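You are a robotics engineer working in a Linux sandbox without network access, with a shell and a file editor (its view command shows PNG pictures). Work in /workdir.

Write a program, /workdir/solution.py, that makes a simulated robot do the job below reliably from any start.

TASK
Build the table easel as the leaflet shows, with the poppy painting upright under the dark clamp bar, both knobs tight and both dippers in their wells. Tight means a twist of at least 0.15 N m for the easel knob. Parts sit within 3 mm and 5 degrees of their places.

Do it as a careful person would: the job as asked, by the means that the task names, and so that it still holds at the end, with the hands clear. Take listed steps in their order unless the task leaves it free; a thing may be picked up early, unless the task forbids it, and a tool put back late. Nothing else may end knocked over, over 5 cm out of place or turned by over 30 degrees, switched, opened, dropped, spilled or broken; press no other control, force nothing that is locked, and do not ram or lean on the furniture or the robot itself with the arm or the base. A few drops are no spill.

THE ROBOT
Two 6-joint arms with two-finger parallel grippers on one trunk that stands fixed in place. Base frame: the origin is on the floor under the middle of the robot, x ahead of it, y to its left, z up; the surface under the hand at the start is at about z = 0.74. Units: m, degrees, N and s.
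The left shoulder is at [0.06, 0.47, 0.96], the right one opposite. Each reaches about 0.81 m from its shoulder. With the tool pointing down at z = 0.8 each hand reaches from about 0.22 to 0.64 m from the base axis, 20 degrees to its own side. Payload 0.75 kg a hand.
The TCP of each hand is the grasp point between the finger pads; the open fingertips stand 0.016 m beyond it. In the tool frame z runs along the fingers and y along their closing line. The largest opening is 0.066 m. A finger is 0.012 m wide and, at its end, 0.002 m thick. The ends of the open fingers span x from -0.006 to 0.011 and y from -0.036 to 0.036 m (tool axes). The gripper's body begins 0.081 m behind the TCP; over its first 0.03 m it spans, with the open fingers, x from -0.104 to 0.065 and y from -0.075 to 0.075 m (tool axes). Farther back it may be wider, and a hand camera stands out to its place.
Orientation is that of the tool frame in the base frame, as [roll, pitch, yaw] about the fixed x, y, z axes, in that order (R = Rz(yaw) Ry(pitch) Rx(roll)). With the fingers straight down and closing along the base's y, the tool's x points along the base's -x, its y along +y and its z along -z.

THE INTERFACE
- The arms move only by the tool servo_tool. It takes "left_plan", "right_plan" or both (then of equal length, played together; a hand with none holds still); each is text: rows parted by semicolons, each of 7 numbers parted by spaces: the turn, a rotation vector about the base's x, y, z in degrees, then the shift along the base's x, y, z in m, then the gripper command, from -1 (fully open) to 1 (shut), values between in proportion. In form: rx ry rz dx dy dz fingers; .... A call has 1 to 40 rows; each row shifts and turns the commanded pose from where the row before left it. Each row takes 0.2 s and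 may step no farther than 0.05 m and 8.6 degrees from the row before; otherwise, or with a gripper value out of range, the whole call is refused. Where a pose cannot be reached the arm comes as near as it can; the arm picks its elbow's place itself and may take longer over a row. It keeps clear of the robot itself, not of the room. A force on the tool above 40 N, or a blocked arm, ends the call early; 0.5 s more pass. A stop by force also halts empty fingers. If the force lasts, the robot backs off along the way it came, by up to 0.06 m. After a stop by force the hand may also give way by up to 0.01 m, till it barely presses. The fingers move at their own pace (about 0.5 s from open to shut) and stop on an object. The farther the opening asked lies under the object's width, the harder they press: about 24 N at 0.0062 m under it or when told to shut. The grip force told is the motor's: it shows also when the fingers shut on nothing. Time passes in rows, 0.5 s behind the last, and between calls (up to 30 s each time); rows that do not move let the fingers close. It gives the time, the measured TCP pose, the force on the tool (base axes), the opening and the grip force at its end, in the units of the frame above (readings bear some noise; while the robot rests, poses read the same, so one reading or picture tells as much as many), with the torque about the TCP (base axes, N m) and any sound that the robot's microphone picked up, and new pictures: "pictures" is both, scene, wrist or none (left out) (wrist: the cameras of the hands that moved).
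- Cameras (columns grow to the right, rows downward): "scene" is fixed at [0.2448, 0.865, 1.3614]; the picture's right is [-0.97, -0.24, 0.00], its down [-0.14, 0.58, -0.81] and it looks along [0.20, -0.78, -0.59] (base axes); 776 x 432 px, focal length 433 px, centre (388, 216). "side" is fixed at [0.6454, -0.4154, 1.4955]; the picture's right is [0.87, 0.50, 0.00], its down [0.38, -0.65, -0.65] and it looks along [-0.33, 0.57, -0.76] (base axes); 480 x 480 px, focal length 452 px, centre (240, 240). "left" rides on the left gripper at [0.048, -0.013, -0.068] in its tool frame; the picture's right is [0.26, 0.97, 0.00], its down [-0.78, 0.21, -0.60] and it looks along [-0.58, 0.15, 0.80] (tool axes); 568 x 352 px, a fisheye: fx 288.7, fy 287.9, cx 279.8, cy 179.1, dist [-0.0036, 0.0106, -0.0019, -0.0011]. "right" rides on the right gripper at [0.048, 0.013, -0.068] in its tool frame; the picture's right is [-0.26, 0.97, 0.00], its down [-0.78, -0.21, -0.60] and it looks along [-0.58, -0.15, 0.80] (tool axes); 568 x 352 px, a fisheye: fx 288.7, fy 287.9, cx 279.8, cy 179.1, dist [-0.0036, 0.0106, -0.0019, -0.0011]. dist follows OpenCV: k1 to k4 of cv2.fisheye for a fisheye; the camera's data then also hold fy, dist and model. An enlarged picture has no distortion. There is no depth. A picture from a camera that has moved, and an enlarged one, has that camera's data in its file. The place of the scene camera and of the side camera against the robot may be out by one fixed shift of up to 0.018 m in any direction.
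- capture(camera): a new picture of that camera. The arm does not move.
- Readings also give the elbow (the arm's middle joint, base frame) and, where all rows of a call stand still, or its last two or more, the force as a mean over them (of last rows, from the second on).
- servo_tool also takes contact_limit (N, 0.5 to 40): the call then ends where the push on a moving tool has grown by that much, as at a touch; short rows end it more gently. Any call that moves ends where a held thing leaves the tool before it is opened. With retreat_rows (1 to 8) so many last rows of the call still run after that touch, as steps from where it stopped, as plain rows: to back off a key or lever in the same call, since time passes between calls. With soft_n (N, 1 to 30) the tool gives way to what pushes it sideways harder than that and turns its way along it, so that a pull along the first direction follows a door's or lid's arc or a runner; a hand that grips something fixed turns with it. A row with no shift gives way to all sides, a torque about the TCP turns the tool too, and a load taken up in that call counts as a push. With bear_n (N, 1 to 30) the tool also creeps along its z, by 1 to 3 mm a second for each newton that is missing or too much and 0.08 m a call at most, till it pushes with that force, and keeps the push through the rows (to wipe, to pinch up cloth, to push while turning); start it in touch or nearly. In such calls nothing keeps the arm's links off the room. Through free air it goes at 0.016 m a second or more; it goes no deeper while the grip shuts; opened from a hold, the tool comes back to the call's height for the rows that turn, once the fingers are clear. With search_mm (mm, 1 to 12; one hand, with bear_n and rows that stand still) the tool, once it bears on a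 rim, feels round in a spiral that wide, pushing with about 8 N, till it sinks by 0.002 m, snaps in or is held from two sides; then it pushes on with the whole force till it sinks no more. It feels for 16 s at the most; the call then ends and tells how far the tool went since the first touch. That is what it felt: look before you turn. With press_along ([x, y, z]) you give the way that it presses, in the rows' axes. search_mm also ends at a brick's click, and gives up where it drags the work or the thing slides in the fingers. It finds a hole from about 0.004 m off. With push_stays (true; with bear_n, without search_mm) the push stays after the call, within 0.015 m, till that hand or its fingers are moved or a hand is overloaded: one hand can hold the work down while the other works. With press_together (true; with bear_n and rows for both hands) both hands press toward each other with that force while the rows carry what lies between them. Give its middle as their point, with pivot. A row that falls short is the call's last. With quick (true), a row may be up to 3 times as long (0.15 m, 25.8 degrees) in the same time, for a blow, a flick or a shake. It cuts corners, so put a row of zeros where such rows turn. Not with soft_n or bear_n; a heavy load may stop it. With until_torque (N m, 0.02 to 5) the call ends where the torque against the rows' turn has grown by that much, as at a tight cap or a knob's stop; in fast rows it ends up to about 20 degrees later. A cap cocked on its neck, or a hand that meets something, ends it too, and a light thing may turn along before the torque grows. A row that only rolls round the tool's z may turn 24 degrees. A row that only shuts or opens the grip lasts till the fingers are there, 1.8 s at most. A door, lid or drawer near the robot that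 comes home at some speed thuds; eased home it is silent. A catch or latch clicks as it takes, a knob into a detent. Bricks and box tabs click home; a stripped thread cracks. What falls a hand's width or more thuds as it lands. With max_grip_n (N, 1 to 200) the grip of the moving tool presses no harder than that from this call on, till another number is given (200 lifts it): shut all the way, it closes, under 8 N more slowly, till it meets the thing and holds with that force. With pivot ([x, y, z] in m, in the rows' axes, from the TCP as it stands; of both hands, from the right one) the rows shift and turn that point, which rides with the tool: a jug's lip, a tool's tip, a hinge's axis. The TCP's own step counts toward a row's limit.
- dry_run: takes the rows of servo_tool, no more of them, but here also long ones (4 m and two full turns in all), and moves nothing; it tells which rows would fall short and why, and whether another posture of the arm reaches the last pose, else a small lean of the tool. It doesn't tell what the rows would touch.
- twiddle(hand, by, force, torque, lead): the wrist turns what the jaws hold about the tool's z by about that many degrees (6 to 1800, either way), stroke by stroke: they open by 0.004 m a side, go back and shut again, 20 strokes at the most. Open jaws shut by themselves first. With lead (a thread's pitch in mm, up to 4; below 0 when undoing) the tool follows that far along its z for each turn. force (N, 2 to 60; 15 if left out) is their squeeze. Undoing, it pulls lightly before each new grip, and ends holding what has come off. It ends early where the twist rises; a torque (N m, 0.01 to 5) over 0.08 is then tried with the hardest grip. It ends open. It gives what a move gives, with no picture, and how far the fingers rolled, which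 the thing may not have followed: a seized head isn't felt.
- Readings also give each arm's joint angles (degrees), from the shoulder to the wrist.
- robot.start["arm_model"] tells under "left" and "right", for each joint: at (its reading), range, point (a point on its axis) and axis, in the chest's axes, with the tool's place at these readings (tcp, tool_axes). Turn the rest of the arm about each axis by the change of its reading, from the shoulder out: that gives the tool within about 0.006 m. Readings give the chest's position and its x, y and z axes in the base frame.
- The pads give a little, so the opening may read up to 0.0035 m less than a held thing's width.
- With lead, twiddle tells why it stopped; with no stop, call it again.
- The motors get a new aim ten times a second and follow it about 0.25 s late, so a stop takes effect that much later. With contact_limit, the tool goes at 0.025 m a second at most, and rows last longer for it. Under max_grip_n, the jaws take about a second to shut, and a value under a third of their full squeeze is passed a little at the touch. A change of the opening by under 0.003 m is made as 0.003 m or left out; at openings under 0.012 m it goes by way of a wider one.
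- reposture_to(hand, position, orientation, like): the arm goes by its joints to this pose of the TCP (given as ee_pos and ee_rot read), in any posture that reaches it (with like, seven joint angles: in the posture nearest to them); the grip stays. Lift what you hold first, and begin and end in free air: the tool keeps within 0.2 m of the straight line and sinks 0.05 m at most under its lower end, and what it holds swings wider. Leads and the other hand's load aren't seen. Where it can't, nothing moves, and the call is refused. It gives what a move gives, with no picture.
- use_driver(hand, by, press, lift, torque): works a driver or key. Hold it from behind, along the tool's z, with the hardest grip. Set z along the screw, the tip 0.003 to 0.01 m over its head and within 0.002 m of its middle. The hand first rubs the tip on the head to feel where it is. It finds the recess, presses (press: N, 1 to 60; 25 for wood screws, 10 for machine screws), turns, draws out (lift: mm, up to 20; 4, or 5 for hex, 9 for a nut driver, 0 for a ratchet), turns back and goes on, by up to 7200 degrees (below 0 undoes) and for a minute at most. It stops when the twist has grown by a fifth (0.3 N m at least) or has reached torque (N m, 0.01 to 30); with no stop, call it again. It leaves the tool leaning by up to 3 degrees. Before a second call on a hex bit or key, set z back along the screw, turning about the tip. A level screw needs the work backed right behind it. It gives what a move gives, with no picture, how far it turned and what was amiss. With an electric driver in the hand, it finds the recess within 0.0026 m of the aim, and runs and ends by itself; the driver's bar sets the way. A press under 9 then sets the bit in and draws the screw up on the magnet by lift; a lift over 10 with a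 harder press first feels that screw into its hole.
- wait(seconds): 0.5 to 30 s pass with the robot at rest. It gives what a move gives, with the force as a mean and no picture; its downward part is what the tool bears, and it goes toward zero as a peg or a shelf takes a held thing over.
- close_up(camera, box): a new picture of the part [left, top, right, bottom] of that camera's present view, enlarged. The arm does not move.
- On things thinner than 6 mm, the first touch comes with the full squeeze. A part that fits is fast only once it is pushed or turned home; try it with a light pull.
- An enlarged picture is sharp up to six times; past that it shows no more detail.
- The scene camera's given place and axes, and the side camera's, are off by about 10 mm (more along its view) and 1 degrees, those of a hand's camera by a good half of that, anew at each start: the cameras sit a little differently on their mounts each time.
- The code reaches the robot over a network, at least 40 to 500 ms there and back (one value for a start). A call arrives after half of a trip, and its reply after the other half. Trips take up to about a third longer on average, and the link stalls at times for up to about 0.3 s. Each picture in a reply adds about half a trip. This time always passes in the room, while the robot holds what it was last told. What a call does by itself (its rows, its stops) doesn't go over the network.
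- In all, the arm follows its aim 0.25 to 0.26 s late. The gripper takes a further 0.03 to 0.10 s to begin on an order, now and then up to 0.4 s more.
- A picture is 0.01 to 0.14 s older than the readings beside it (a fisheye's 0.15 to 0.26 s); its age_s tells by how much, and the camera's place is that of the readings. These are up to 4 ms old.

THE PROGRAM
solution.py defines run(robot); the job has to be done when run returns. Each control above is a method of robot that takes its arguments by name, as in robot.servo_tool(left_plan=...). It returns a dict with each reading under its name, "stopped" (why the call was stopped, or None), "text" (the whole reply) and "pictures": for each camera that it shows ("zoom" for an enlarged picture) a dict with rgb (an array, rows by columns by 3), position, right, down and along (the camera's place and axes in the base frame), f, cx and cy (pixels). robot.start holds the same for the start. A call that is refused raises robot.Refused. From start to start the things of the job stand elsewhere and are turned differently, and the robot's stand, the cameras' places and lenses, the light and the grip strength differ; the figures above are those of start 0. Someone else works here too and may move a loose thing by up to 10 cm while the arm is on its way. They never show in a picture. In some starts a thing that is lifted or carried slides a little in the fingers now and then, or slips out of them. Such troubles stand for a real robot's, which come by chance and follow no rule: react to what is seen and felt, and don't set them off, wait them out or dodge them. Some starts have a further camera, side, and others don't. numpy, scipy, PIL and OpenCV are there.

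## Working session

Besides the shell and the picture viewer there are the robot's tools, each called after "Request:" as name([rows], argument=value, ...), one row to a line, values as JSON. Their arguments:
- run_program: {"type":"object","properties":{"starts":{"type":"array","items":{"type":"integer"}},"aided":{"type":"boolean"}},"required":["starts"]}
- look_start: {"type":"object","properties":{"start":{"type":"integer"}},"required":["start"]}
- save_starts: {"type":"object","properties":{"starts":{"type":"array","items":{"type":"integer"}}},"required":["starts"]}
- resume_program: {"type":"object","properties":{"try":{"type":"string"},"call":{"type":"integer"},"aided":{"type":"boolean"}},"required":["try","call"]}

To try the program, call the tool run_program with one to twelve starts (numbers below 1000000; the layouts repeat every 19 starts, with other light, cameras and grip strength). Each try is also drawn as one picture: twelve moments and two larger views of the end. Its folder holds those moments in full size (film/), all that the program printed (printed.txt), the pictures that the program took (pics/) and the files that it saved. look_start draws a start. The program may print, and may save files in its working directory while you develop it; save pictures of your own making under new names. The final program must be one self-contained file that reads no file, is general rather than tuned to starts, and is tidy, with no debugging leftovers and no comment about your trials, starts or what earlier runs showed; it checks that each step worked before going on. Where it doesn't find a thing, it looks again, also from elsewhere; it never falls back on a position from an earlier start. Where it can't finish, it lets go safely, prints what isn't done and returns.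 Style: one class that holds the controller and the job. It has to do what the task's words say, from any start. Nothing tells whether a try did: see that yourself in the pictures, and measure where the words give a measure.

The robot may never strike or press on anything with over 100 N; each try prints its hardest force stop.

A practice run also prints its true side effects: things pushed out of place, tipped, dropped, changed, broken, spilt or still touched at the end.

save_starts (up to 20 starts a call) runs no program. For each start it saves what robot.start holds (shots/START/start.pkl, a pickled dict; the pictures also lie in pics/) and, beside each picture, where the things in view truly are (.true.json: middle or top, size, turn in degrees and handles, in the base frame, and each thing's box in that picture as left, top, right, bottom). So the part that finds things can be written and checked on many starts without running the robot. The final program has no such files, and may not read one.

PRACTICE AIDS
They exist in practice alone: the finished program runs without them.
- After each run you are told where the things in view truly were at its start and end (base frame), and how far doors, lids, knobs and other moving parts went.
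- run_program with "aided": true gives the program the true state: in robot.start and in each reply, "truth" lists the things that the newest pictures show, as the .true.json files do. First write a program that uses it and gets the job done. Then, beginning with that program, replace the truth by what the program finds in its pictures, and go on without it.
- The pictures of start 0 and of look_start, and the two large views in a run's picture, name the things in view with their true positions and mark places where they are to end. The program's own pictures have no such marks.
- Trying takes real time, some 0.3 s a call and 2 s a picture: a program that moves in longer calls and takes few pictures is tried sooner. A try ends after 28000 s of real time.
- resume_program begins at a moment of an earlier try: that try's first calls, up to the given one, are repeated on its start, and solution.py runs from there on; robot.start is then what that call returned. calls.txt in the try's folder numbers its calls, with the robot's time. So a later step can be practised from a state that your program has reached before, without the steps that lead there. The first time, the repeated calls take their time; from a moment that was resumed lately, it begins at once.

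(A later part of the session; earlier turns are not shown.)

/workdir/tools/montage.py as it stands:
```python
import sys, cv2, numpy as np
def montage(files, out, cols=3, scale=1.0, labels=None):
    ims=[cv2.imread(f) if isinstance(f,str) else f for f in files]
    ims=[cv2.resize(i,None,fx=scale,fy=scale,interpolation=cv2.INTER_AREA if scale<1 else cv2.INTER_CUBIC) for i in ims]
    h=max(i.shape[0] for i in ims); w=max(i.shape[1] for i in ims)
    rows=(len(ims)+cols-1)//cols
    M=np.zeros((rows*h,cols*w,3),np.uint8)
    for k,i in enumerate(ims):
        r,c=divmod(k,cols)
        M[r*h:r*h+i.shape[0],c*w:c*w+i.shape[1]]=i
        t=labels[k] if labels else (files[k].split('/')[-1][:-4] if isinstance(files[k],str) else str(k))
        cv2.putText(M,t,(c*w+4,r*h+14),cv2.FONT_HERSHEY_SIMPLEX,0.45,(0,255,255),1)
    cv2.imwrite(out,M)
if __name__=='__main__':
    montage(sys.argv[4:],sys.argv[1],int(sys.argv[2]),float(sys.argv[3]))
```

View /workdir/view/a.png

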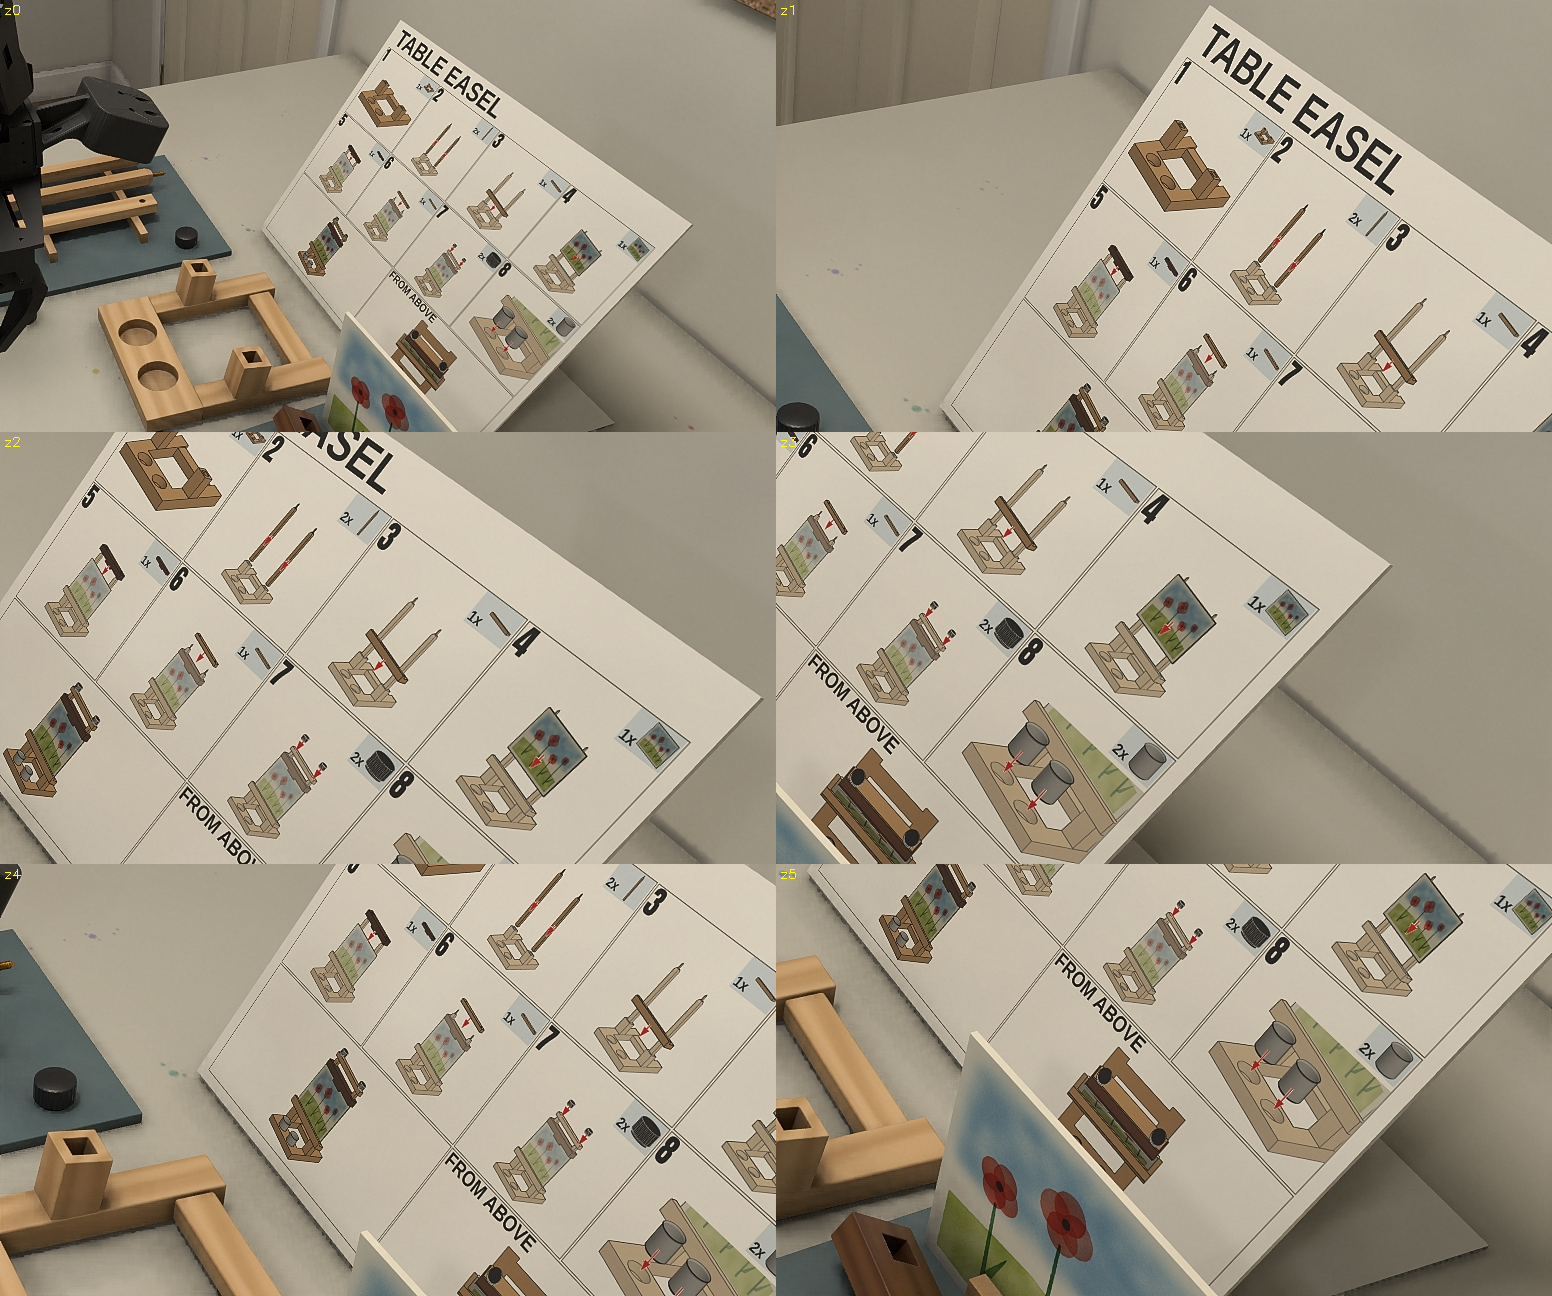

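```bash
cd /workdir && cat > solution.py <<'E'
import numpy as np, pickle
from PIL import Image
def proj(c,P):
    d=np.array(P)-c['position']
    return c['cx']+c['f']*(d@c['right'])/(d@c['along']), c['cy']+c['f']*(d@c['down'])/(d@c['along']), d@c['along']
def run(robot):
    T=robot.start['truth']
    pickle.dump(T,open('truth.pkl','wb'))
    things=T if isinstance(T,list) else T['things']
    for cam in ['scene','side']:
        c=robot.start['pictures'][cam]
        H,W=c['rgb'].shape[:2]
        k=0
        for t in things:
            if any(w in t['name'] for w in ['base','ledge','clamp','head','knob','dipper','painting','post']) and 'shirt' not in t['name']:
                u,v,z=proj(c,t['centre'])
                r=max(t['size'])*0.62*c['f']/z
                h=max(r*2*(0.75 if W>H else 1),H/6); w=h*W/H
                b=[u-w/2,v-h/2,u+w/2,v+h/2]
                b=[int(max(0,b[0])),int(max(0,b[1])),int(min(W,b[2])),int(min(H,b[3]))]
                if b[2]-b[0]<10 or b[3]-b[1]<10: continue
                if 'post' in t['name'] and k%2: continue
                r=robot.close_up(camera=cam, box=b)
                p=r['pictures']['zoom']
                k+=1
                Image.fromarray(p['rgb']).save('%s_%s_%d.png'%(cam,t['name'].split()[1],k))
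                pickle.dump(p,open('%s_%s_%d.pkl'%(cam,t['name'].split()[1],k),'wb'))
    print(things[0])
E
```

```text
(no output)
```

Request:
run_program(starts=[10], aided=true)

```text
start 10: the program ran to its end; ended at 14 s after 20 calls; force stops 0; side effects: none; picture: runs/003_start10/film.png
truly, at the start (base frame, m): easel base middle [0.502, -0.088, 0.773], turned -93.0 degrees; easel post middle [0.46, 0.306, 0.773], turned -89.0 degrees; water dipper middle [0.327, -0.276, 0.769], turned 1.0 degrees; easel post middle [0.461, 0.256, 0.773], turned -89.0 degrees; water dipper middle [0.346, -0.385, 0.769], turned -86.0 degrees; easel ledge middle [0.416, -0.334, 0.776], turned -86.0 degrees; poppy painting middle [0.592, -0.321, 0.824], turned -86.0 degrees; easel clamp bar middle [0.493, -0.328, 0.771], turned -86.0 degrees; easel head rail middle [0.462, 0.196, 0.772], turned 1.0 degrees; easel knob middle [0.493, 0.108, 0.758], turned 118.0 degrees; easel knob middle [0.573, 0.13, 0.758], turned -89.0 degrees; easel parts board middle [0.457, -0.331, 0.759], turned -86.0 degrees; easel parts board middle [0.462, 0.216, 0.752], turned -89.0 degrees; red painting shirt middle [0.612, -0.587, 0.762], its own corners (two of the hem, then the upper outer ends) [[0.592, -0.629, 0.741], [0.626, -0.594, 0.762], [0.545, -0.671, 0.743], [0.686, -0.619, 0.741]], the middle of its top edge [0.534, -0.487, 0.744], 24% lying open; easel leaflet middle [0.753, -0.138, 0.873], turned -92.0 degrees
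truly, at the end (base frame, m): easel base middle [0.502, -0.088, 0.773], turned -93.0 degrees; easel post middle [0.46, 0.306, 0.773], turned -89.0 degrees; water dipper middle [0.327, -0.276, 0.769], turned 1.0 degrees; easel post middle [0.461, 0.256, 0.773], turned -89.0 degrees; water dipper middle [0.346, -0.385, 0.769], turned -86.0 degrees; easel ledge middle [0.416, -0.334, 0.776], turned -86.0 degrees; poppy painting middle [0.592, -0.321, 0.824], turned -86.0 degrees; easel clamp bar middle [0.493, -0.328, 0.771], turned -86.0 degrees; easel head rail middle [0.462, 0.196, 0.772], turned 1.0 degrees; easel knob middle [0.493, 0.108, 0.758], turned 118.0 degrees; easel knob middle [0.573, 0.13, 0.758], turned -89.0 degrees; easel parts board middle [0.457, -0.331, 0.759], turned -86.0 degrees; easel parts board middle [0.462, 0.216, 0.752], turned -89.0 degrees; red painting shirt middle [0.612, -0.587, 0.762], its own corners (two of the hem, then the upper outer ends) [[0.592, -0.629, 0.741], [0.626, -0.594, 0.762], [0.545, -0.671, 0.743], [0.686, -0.619, 0.741]], the middle of its top edge [0.534, -0.487, 0.744], 24% lying open; easel leaflet middle [0.753, -0.138, 0.873], turned -92.0 degrees
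{'name': 'easel base', 'centre': [0.502, -0.088, 0.773], 'size': [0.182, 0.21, 0.066], 'yaw': -93.0, 'tilt': 0, 'foot_top_z': [0.74, 0.806]}
```

```bash
cd /workdir/runs/003_start10 && ls *.png | tr '\n' ' '; python3 ../../tools/montage.py ../../view/a.png 2 1.0 scene_base* scene_ledge* scene_clamp* scene_head* scene_painting* $(ls scene_dipper* | head -1)
```

```text
film.png scene_base_1.png scene_clamp_7.png scene_dipper_2.png scene_dipper_4.png scene_head_8.png scene_knob_10.png scene_knob_9.png scene_ledge_5.png scene_painting_6.png scene_post_3.png side_base_1.png side_clamp_7.png side_dipper_2.png side_dipper_4.png side_head_8.png side_knob_10.png side_knob_9.png side_ledge_5.png side_painting_6.png side_post_3.png Traceback (most recent call last):
  File "/workdir/runs/003_start10/../../tools/montage.py", line 15, in <module>
    montage(sys.argv[4:],sys.argv[1],int(sys.argv[2]),float(sys.argv[3]))
    ~~~~~~~^^^^^^^^^^^^^^^^^^^^^^^^^^^^^^^^^^^^^^^^^^^^^^^^^^^^^^^^^^^^^^
  File "/workdir/runs/003_start10/../../tools/montage.py", line 4, in montage
    ims=[cv2.resize(i,None,fx=scale,fy=scale,interpolation=cv2.INTER_AREA if scale<1 else cv2.INTER_CUBIC) for i in ims]
         ~~~~~~~~~~^^^^^^^^^^^^^^^^^^^^^^^^^^^^^^^^^^^^^^^^^^^^^^^^^^^^^^^^^^^^^^^^^^^^^^^^^^^^^^^^^^^^^^^
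cv2.error: OpenCV(4.12.0) /io/opencv/modules/imgproc/src/resize.cpp:4208: error: (-215:Assertion failed) !ssize.empty() in function 'resize'
```

View /workdir/view/a.png

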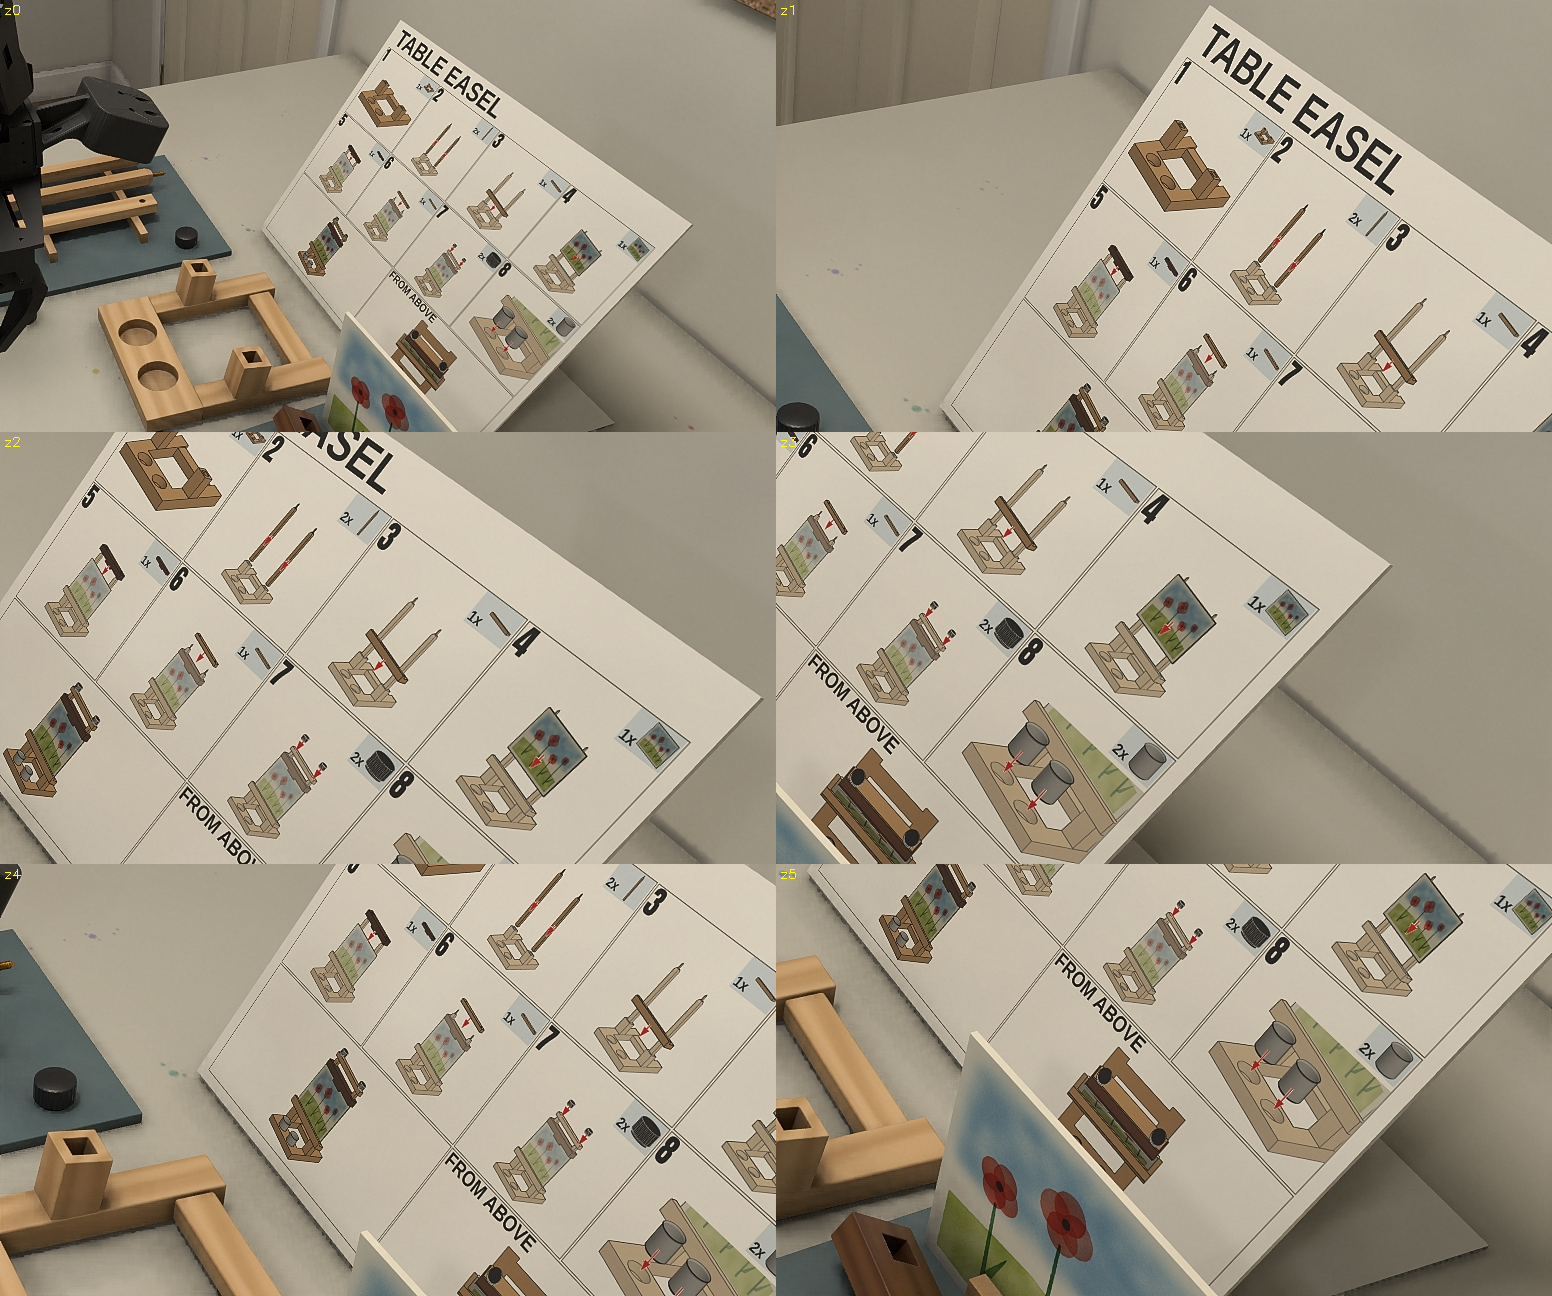

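```bash
cd /workdir/runs/003_start10 && python3 ../../tools/montage.py ../../view/b.png 2 1.0 scene_base*png scene_ledge*png scene_clamp*png scene_head*png scene_post*png scene_dipper_2.png
```

```text
(no output)
```

View /workdir/view/b.png

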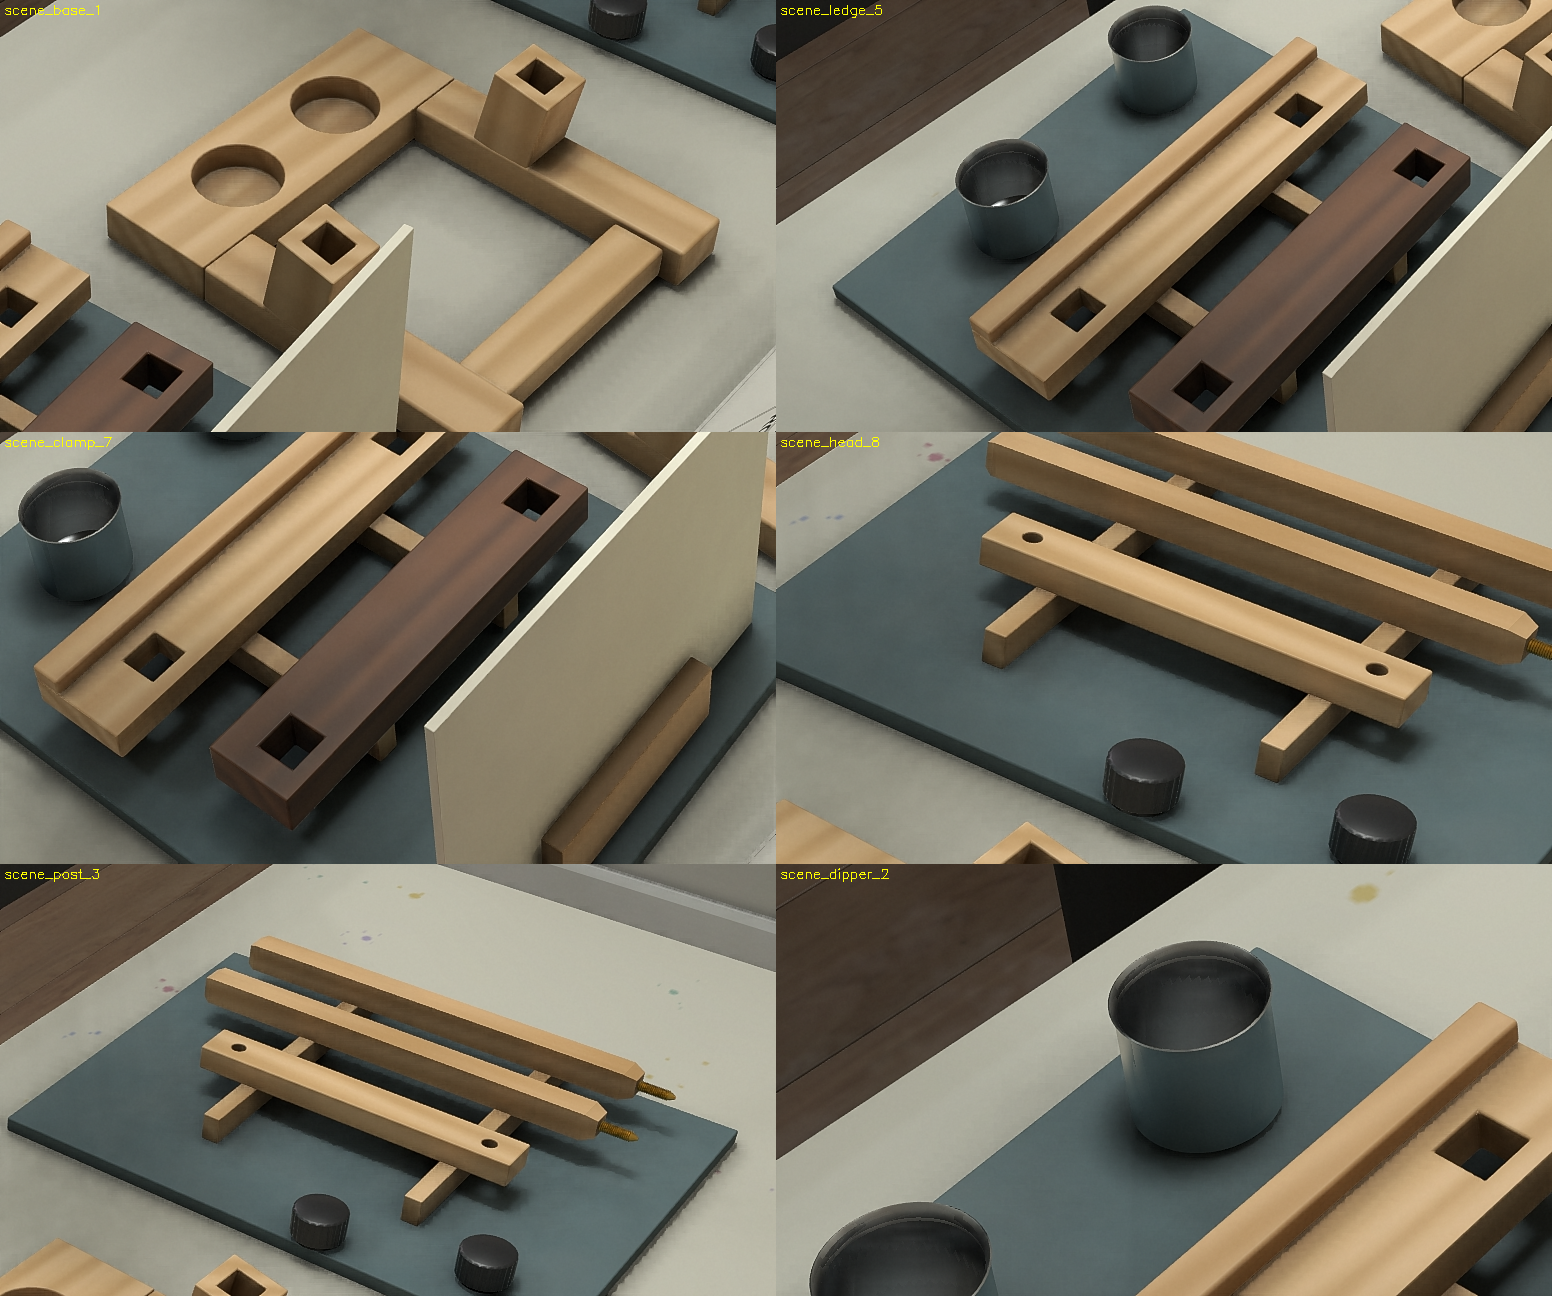

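```bash
cd /workdir && cat > solution.py <<'E'
import numpy as np, pickle, time, os
from PIL import Image
def show(r,h='right'):
    print(r['time_s'],r[h+'_ee_pos'],r[h+'_ee_rot'],r[h+'_force'],r[h+'_joint angles'],r[h+'_gripper_width'],r['stopped'])
def run(robot):
    print(os.cpu_count(), os.getcwd())
    t=time.time()
    show(robot.start)
    r=robot.servo_tool(right_plan='0 0 0 0 0 0 -1'); print(r['text']); print(list(r))
    for k in range(2):
        r=robot.servo_tool(right_plan='0 0 0 0 0 0 -1'); show(r)
    r=robot.servo_tool(right_plan=';'.join(['0 0 0 0.01 0 0 -1']*5)); show(r)
    r=robot.wait(seconds=1); show(r)
    for k in range(5):
        r=robot.servo_tool(right_plan='0 0 0 0.001 0 0 -1'); show(r)
    for k in range(8):
        r=robot.servo_tool(right_plan='0 0 0 -0.001 0 0 -1'); show(r)
    for k in range(6):
        r=robot.servo_tool(right_plan='0 0 0 0 0 0.001 -1'); show(r)
    for k in range(8):
        r=robot.servo_tool(right_plan='0 0 0 0 0 -0.001 -1'); show(r)
    for k in range(4):
        r=robot.servo_tool(right_plan='0 0.5 0 0 0 0 -1'); show(r)
    for k in range(4):
        r=robot.servo_tool(right_plan='0 0 0.5 0 0 0 -1'); show(r)
    print('t',time.time()-t)
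    r=robot.dry_run(right_plan='0 0 0 0.4 0 0 -1'); print(r['text'], list(r))
    r=robot.servo_tool(right_plan=';'.join(['0 0 0 0.001 0 0 -1']*40)); show(r)
    print('t',time.time()-t)
    r=robot.close_up(camera='right',box=[142,88,426,264]); print(r['text']);print({k:(v if k!='rgb' else v.shape) for k,v in r['pictures']['zoom'].items()})
    r=robot.close_up(camera='right',box=[0,0,568,352]); print(r['text']);print({k:(v if k!='rgb' else v.shape) for k,v in r['pictures']['zoom'].items()})
    r=robot.close_up(camera='right',box=[0,0,142,88]); print(r['text']);print({k:(v if k!='rgb' else v.shape) for k,v in r['pictures']['zoom'].items()})
    print('t',time.time()-t)
    r=robot.servo_tool(right_plan='0 0 0 0 0 0 1;0 0 0 0 0 0 1'); show(r)
    r=robot.capture(camera='right'); print(r['text']);print({k:(v if k!='rgb' else v.shape) for k,v in r['pictures']['right'].items()})
    print('t',time.time()-t)
E
```

```text
(no output)
```

Request:
run_program(starts=[0])

```text
start 0: the program ran to its end; ended at 49 s after 47 calls; force stops 0; side effects: none; picture: runs/004_start0/film.png
truly, at the start (base frame, m): easel base middle [0.443, 0.13, 0.773], turned -85.0 degrees; easel post middle [0.405, 0.495, 0.773], turned -90.0 degrees; water dipper middle [0.284, -0.076, 0.769], turned -92.0 degrees; easel post middle [0.405, 0.445, 0.773], turned -90.0 degrees; water dipper middle [0.281, -0.166, 0.769], turned -92.0 degrees; easel ledge middle [0.356, -0.123, 0.776], turned -92.0 degrees; poppy painting middle [0.533, -0.128, 0.824], turned -92.0 degrees; easel clamp bar middle [0.475, -0.118, 0.764], turned -82.0 degrees; easel head rail middle [0.405, 0.385, 0.772], turned 0.0 degrees; easel knob middle [0.456, 0.314, 0.758], turned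 -57.0 degrees; easel knob middle [0.517, 0.289, 0.758], turned 86.0 degrees; easel parts board middle [0.405, 0.405, 0.752], turned -90.0 degrees; easel parts board middle [0.398, -0.125, 0.759], turned -92.0 degrees; easel leaflet middle [0.714, 0.2, 0.873], turned -96.0 degrees
truly, at the end (base frame, m): easel base middle [0.443, 0.13, 0.773], turned -85.0 degrees; easel post middle [0.405, 0.495, 0.773], turned -90.0 degrees; water dipper middle [0.284, -0.076, 0.769], turned -92.0 degrees; easel post middle [0.405, 0.445, 0.773], turned -90.0 degrees; water dipper middle [0.281, -0.166, 0.769], turned -92.0 degrees; easel ledge middle [0.356, -0.123, 0.776], turned -92.0 degrees; poppy painting middle [0.533, -0.128, 0.824], turned -92.0 degrees; easel clamp bar middle [0.475, -0.118, 0.764], turned -82.0 degrees; easel head rail middle [0.405, 0.385, 0.772], turned 0.0 degrees; easel knob middle [0.456, 0.314, 0.758], turned -57.0 degrees; easel knob middle [0.517, 0.289, 0.758], turned 86.0 degrees; easel parts board middle [0.405, 0.405, 0.752], turned -90.0 degrees; easel parts board middle [0.398, -0.125, 0.759], turned -92.0 degrees; easel leaflet middle [0.714, 0.2, 0.873], turned -96.0 degrees; red painting shirt middle [0.562, -0.387, 0.762], its own corners (two of the hem, then the upper outer ends) [[0.542, -0.429, 0.741], [0.576, -0.394, 0.762], [0.496, -0.471, 0.743], [0.637, -0.419, 0.741]], the middle of its top edge [0.484, -0.287, 0.744], 24% lying open
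] [-6.3, -7.1, -4.2] [47.8, 28.3, 0.0, 52.3, 1.0, 101.0, 47.9] 0.066 None
33.7 [0.3823, -0.1087, 1.0479] [-179.6, -2.2, 180.0] [-6.7, -6.3, -5.5] [47.7, 28.3, 0.0, 51.8, 1.4, 101.7, 47.9] 0.066 None
34.5 [0.3822, -0.1086, 1.0491] [-179.5, -2.4, -179.6] [-8.1, -7.8, -5.7] [47.7, 28.6, 0.0, 51.1, 1.4, 102.3, 47.5] 0.066 None
35.4 [0.3834, -0.1086, 1.0482] [-179.8, -2.3, -179.2] [3.5, 3.9, 3.7] [47.5, 28.6, 0.0, 51.3, 1.6, 101.9, 47.0] 0.066 None
36.3 [0.3835, -0.1087, 1.048] [-179.7, -2.3, -178.8] [1.9, 1.4, 1.3] [47.5, 28.6, 0.0, 51.3, 1.5, 101.9, 46.6] 0.066 None
37.2 [0.3836, -0.1088, 1.0479] [-179.7, -2.2, -178.4] [2.2, 2.0, 1.8] [47.5, 28.6, 0.0, 51.3, 1.5, 101.9, 46.1] 0.066 None
t 23.3317449092865
right hand would fall short: row 1 (row 1: the arm is stretched; short by 0.343 m and 0.0 degrees; no clear posture reaches the last pose from here) ['stopped', 'text', 'right hand would fall short', 'pictures']
46.1 [0.4215, -0.1071, 1.0495] [-179.8, -2.2, -178.1] [-10.1, -8.4, -6.4] [44.6, 38.3, 0.0, 34.1, 1.5, 109.4, 43.1] 0.066 None
t 26.709107637405396
1.77 times; it has an f, cx and cy of its own
{'position': array([ 0.3763, -0.0953,  1.1182]), 'right': array([ 0.2225,  0.9748, -0.0131]), 'down': array([ 0.8047, -0.176 ,  0.567 ]), 'along': array([ 0.5504, -0.1367, -0.8236]), 'f': 509.8, 'cx': 273.8, 'cy': 290.4, 'age_s': 0.207, 'rgb': (568, 568, 3)}
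0.46 times; it has an f, cx and cy of its own
{'position': array([ 0.3764, -0.0953,  1.1182]), 'right': array([ 0.2227,  0.9748, -0.013 ]), 'down': array([ 0.8046, -0.1762,  0.5671]), 'along': array([ 0.5505, -0.1367, -0.8236]), 'f': 132.4, 'cx': 283.8, 'cy': 283.8, 'age_s': 0.224, 'rgb': (568, 568, 3)}
1.10 times; it has an f, cx and cy of its own
{'position': array([ 0.3764, -0.0953,  1.1182]), 'right': array([ 0.2227,  0.9748, -0.0129]), 'down': array([ 0.8045, -0.1762,  0.5672]), 'along': array([ 0.5506, -0.1367, -0.8236]), 'f': 317.6, 'cx': 680.9, 'cy': 680.9, 'age_s': 0.218, 'rgb': (568, 568, 3)}
t 29.129960536956787
48.4 [0.4228, -0.1071, 1.0492] [-179.7, -2.3, -178.1] [0.2, 0.7, 1.4] [44.5, 38.8, 0.0, 33.2, 1.5, 109.9, 43.1] 0.0 None
taken
{'position': array([ 0.3774, -0.0954,  1.118 ]), 'right': array([ 0.2239,  0.9745, -0.0147]), 'down': array([ 0.8058, -0.1766,  0.5651]), 'along': array([ 0.5482, -0.1384, -0.8249]), 'f': 288.7, 'cx': 279.8, 'cy': 179.1, 'fy': 287.9, 'dist': array([-0.0036,  0.0106, -0.0019, -0.0011]), 'model': 'fisheye', 'age_s': 0.221, 'rgb': (352, 568, 3)}
t 30.49151372909546
```

```bash
cd /workdir; cat runs/004*/printed.txt; ls runs/004*/pics
```

```text
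2 /workdir/runs/004_start0
0.0 [0.3369, -0.1081, 1.0488] [-179.4, -0.4, 180.0] [-0.9, 0.8, -0.5] [52.6, 20.2, 0.0, 64.5, 0.0, 96.0, 52.5] 0.066 None
time_s: 0.8
left_ee_pos: [0.481, 0.3525, 0.9915]
left_ee_rot: [179.9, -0.7, -180.0]
left_force: [-2.7, 0.5, -2.6]
left_mean force: [-2.88, 1.25, -1.56]
left_ft_torque: [-0.1, -0.16, -0.05]
left_gripper_width: 0.066
left_grasp_force: 0.1
left_joint angles: [15.6, 16.5, 0.0, 81.1, 0.1, 83.1, 15.5]
left_elbow: [0.197, 0.432, 1.2311]
right_ee_pos: [0.3369, -0.1081, 1.0487]
right_ee_rot: [-179.4, -0.4, 180.0]
right_force: [1.3, 2.1, 1.5]
right_mean force: [1.0, 1.4, 1.34]
right_ft_torque: [-0.16, 0.06, 0.0]
right_gripper_width: 0.066
right_grasp_force: 0.0
right_joint angles: [52.6, 20.2, 0.0, 64.6, 0.0, 96.0, 52.5]
right_elbow: [0.1571, -0.3428, 1.221]
right joints allow a turn about the tool's z of: [120.0, -220.0]
chest position: [-0.0, -0.0001, 0.9601]
chest axes: [[1.0, 0.0, 0.0], [0.0, 1.0, 0.0], [0.0, 0.0, 1.0]]
['stopped', 'text', 'time_s', 'left_ee_pos', 'left_ee_rot', 'left_force', 'left_mean force', 'left_ft_torque', 'left_gripper_width', 'left_grasp_force', 'left_joint angles', 'left_elbow', 'right_ee_pos', 'right_ee_rot', 'right_force', 'right_mean force', 'right_ft_torque', 'right_gripper_width', 'right_grasp_force', 'right_joint angles', 'right_elbow', "right joints allow a turn about the tool's z of", 'chest position', 'chest axes', 'pictures']
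1.7 [0.3369, -0.1081, 1.0487] [-179.4, -0.4, 180.0] [0.9, 1.9, 1.2] [52.6, 20.2, 0.0, 64.6, 0.0, 96.0, 52.5] 0.066 None
2.6 [0.3369, -0.1082, 1.0486] [-179.4, -0.4, 180.0] [1.7, 1.5, 1.9] [52.6, 20.2, 0.0, 64.6, 0.0, 95.9, 52.5] 0.066 None
4.3 [0.3852, -0.11, 1.0511] [-179.8, -0.2, 179.9] [-7.4, -8.1, -5.0] [47.9, 27.3, 0.0, 52.8, 0.1, 100.2, 47.9] 0.066 None
6.0 [0.386, -0.1101, 1.0515] [-179.9, -0.2, 179.9] [-6.9, -5.8, -4.1] [47.8, 27.4, 0.0, 52.5, 0.1, 100.3, 47.9] 0.066 None
6.9 [0.3867, -0.1099, 1.0508] [-179.8, -0.2, 179.9] [-6.8, -7.6, -4.9] [47.8, 27.6, 0.0, 52.4, 0.1, 100.3, 47.8] 0.066 None
7.8 [0.3883, -0.1094, 1.0513] [-179.8, -0.2, 179.9] [-7.0, -7.6, -5.8] [47.6, 28.0, 0.0, 51.6, 0.1, 100.7, 47.7] 0.066 None
8.6 [0.389, -0.1089, 1.0512] [-179.8, -0.2, 179.9] [-7.5, -7.9, -4.7] [47.6, 28.3, 0.0, 51.1, 0.1, 100.9, 47.7] 0.066 None
9.6 [0.3892, -0.1088, 1.0511] [-179.8, -0.3, 179.9] [-1.7, -2.3, -0.1] [47.6, 28.4, 0.0, 51.0, 0.1, 100.9, 47.7] 0.066 None
10.5 [0.3896, -0.1091, 1.0509] [-179.8, -0.3, 179.9] [-5.8, -6.1, -3.3] [47.6, 28.4, 0.0, 51.0, 0.1, 101.0, 47.6] 0.066 None
11.4 [0.3899, -0.1092, 1.0508] [-179.8, -0.3, 179.9] [-5.0, -4.5, -2.4] [47.5, 28.5, 0.0, 51.0, 0.1, 101.0, 47.6] 0.066 None
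12.3 [0.39, -0.1092, 1.0508] [-179.8, -0.3, 179.9] [-2.9, -2.5, -2.5] [47.5, 28.5, 0.0, 50.9, 0.1, 101.0, 47.6] 0.066 None
13.2 [0.3899, -0.1092, 1.0507] [-179.8, -0.3, 179.9] [1.5, 1.7, 1.6] [47.5, 28.5, 0.0, 51.0, 0.1, 100.9, 47.6] 0.066 None
14.1 [0.3896, -0.1095, 1.048] [-179.6, -0.5, 180.0] [3.6, 4.1, 3.5] [47.6, 28.4, 0.0, 51.6, 0.1, 100.7, 47.6] 0.066 None
15.0 [0.3891, -0.1091, 1.0478] [-179.6, -0.5, 180.0] [3.5, 4.0, 3.1] [47.6, 28.4, 0.0, 51.6, 0.1, 100.7, 47.6] 0.066 None
15.9 [0.388, -0.1087, 1.0472] [-179.5, -0.6, -179.9] [4.4, 5.3, 3.4] [47.8, 28.4, 0.0, 51.7, 0.1, 100.6, 47.7] 0.066 None
16.8 [0.3869, -0.1077, 1.0469] [-179.5, -0.6, 180.0] [4.5, 4.6, 3.4] [47.9, 28.4, 0.0, 51.8, 0.1, 100.6, 47.8] 0.066 None
17.6 [0.3864, -0.1079, 1.0456] [-179.3, -0.7, 180.0] [6.4, 6.3, 3.9] [47.9, 28.4, 0.0, 52.0, 0.1, 100.6, 47.9] 0.066 None
18.5 [0.3863, -0.1079, 1.0454] [-179.3, -0.7, 180.0] [5.7, 5.4, 3.5] [47.9, 28.4, 0.0, 52.1, 0.1, 100.6, 47.9] 0.066 None
19.4 [0.3862, -0.1079, 1.0454] [-179.3, -0.8, -179.9] [0.7, 0.8, -0.9] [47.9, 28.4, 0.0, 52.1, 0.1, 100.6, 47.9] 0.066 None
20.3 [0.3861, -0.108, 1.0456] [-179.3, -0.8, -179.9] [-0.5, -0.2, -1.9] [48.0, 28.4, 0.0, 52.1, 0.1, 100.7, 47.9] 0.066 None
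21.2 [0.3854, -0.1087, 1.0459] [-179.1, -0.9, -179.9] [-0.8, -2.2, -2.8] [48.0, 28.4, 0.0, 52.0, 0.1, 100.9, 47.9] 0.066 None
22.1 [0.3852, -0.1089, 1.0481] [-179.1, -0.9, -180.0] [-4.4, -4.9, -4.6] [48.0, 28.4, 0.0, 51.6, 0.1, 101.3, 47.9] 0.066 None
23.0 [0.3852, -0.1086, 1.0494] [-179.2, -0.9, -180.0] [-4.6, -5.1, -4.5] [48.0, 28.4, 0.0, 51.3, 0.1, 101.5, 47.9] 0.066 None
23.9 [0.3852, -0.1086, 1.0496] [-179.2, -0.8, -180.0] [1.1, 1.0, 0.8] [48.0, 28.4, 0.0, 51.3, 0.1, 101.5, 47.9] 0.066 None
24.8 [0.3854, -0.1083, 1.0496] [-179.3, -0.8, 180.0] [3.7, 4.2, 3.1] [48.0, 28.4, 0.0, 51.3, 0.1, 101.4, 47.9] 0.066 None
25.7 [0.3853, -0.1082, 1.0478] [-179.2, -0.8, 180.0] [4.8, 6.7, 3.5] [48.0, 28.3, 0.0, 51.7, 0.1, 101.1, 47.9] 0.066 None
26.6 [0.3854, -0.1081, 1.0474] [-179.3, -0.8, -180.0] [5.6, 6.0, 3.1] [48.0, 28.3, 0.0, 51.8, 0.1, 101.0, 47.9] 0.066 None
27.4 [0.3855, -0.108, 1.0464] [-179.3, -0.8, -180.0] [5.9, 7.3, 4.3] [48.0, 28.3, 0.0, 52.1, 0.1, 100.7, 47.9] 0.066 None
28.3 [0.3857, -0.1078, 1.0453] [-179.3, -0.7, 180.0] [5.2, 5.8, 4.4] [48.0, 28.3, 0.0, 52.3, 0.1, 100.4, 47.9] 0.066 None
29.2 [0.3854, -0.1083, 1.0441] [-179.2, -0.8, -180.0] [2.5, 2.4, 2.1] [48.0, 28.3, 0.0, 52.5, 0.1, 100.4, 47.9] 0.066 None
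30.1 [0.3857, -0.1079, 1.0438] [-179.3, -0.8, -180.0] [4.6, 5.7, 3.3] [48.0, 28.3, 0.0, 52.6, 0.1, 100.2, 47.9] 0.066 None
31.0 [0.3847, -0.1082, 1.0423] [-179.1, -1.1, -179.9] [-3.6, -2.5, -2.8] [48.0, 28.3, 0.0, 52.9, 0.3, 100.3, 47.9] 0.066 None
31.9 [0.3835, -0.109, 1.0438] [-179.0, -1.4, -179.9] [-5.2, -5.5, -4.4] [48.0, 28.3, 0.0, 52.7, 0.4, 100.8, 47.9] 0.066 None
32.8 [0.3833, -0.1083, 1.0453] [-179.4, -1.8, 180.0] [-6.3, -7.1, -4.2] [47.8, 28.3, 0.0, 52.3, 1.0, 101.0, 47.9] 0.066 None
33.7 [0.3823, -0.1087, 1.0479] [-179.6, -2.2, 180.0] [-6.7, -6.3, -5.5] [47.7, 28.3, 0.0, 51.8, 1.4, 101.7, 47.9] 0.066 None
34.5 [0.3822, -0.1086, 1.0491] [-179.5, -2.4, -179.6] [-8.1, -7.8, -5.7] [47.7, 28.6, 0.0, 51.1, 1.4, 102.3, 47.5] 0.066 None
35.4 [0.3834, -0.1086, 1.0482] [-179.8, -2.3, -179.2] [3.5, 3.9, 3.7] [47.5, 28.6, 0.0, 51.3, 1.6, 101.9, 47.0] 0.066 None
36.3 [0.3835, -0.1087, 1.048] [-179.7, -2.3, -178.8] [1.9, 1.4, 1.3] [47.5, 28.6, 0.0, 51.3, 1.5, 101.9, 46.6] 0.066 None
37.2 [0.3836, -0.1088, 1.0479] [-179.7, -2.2, -178.4] [2.2, 2.0, 1.8] [47.5, 28.6, 0.0, 51.3, 1.5, 101.9, 46.1] 0.066 None
t 23.3317449092865
right hand would fall short: row 1 (row 1: the arm is stretched; short by 0.343 m and 0.0 degrees; no clear posture reaches the last pose from here) ['stopped', 'text', 'right hand would fall short', 'pictures']
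46.1 [0.4215, -0.1071, 1.0495] [-179.8, -2.2, -178.1] [-10.1, -8.4, -6.4] [44.6, 38.3, 0.0, 34.1, 1.5, 109.4, 43.1] 0.066 None
t 26.709107637405396
1.77 times; it has an f, cx and cy of its own
{'position': array([ 0.3763, -0.0953,  1.1182]), 'right': array([ 0.2225,  0.9748, -0.0131]), 'down': array([ 0.8047, -0.176 ,  0.567 ]), 'along': array([ 0.5504, -0.1367, -0.8236]), 'f': 509.8, 'cx': 273.8, 'cy': 290.4, 'age_s': 0.207, 'rgb': (568, 568, 3)}
0.46 times; it has an f, cx and cy of its own
{'position': array([ 0.3764, -0.0953,  1.1182]), 'right': array([ 0.2227,  0.9748, -0.013 ]), 'down': array([ 0.8046, -0.1762,  0.5671]), 'along': array([ 0.5505, -0.1367, -0.8236]), 'f': 132.4, 'cx': 283.8, 'cy': 283.8, 'age_s': 0.224, 'rgb': (568, 568, 3)}
1.10 times; it has an f, cx and cy of its own
{'position': array([ 0.3764, -0.0953,  1.1182]), 'right': array([ 0.2227,  0.9748, -0.0129]), 'down': array([ 0.8045, -0.1762,  0.5672]), 'along': array([ 0.5506, -0.1367, -0.8236]), 'f': 317.6, 'cx': 680.9, 'cy': 680.9, 'age_s': 0.218, 'rgb': (568, 568, 3)}
t 29.129960536956787
48.4 [0.4228, -0.1071, 1.0492] [-179.7, -2.3, -178.1] [0.2, 0.7, 1.4] [44.5, 38.8, 0.0, 33.2, 1.5, 109.9, 43.1] 0.0 None
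taken
{'position': array([ 0.3774, -0.0954,  1.118 ]), 'right': array([ 0.2239,  0.9745, -0.0147]), 'down': array([ 0.8058, -0.1766,  0.5651]), 'along': array([ 0.5482, -0.1384, -0.8249]), 'f': 288.7, 'cx': 279.8, 'cy': 179.1, 'fy': 287.9, 'dist': array([-0.0036,  0.0106, -0.0019, -0.0011]), 'model': 'fisheye', 'age_s': 0.221, 'rgb': (352, 568, 3)}
t 30.49151372909546
000_left.json
000_left.png
000_right.json
000_right.png
000_scene.json
000_scene.png
000_side.json
000_side.png
050_zoom.json
050_zoom.png
051_zoom.json
051_zoom.png
052_zoom.json
052_zoom.png
054_right.json
054_right.png
```

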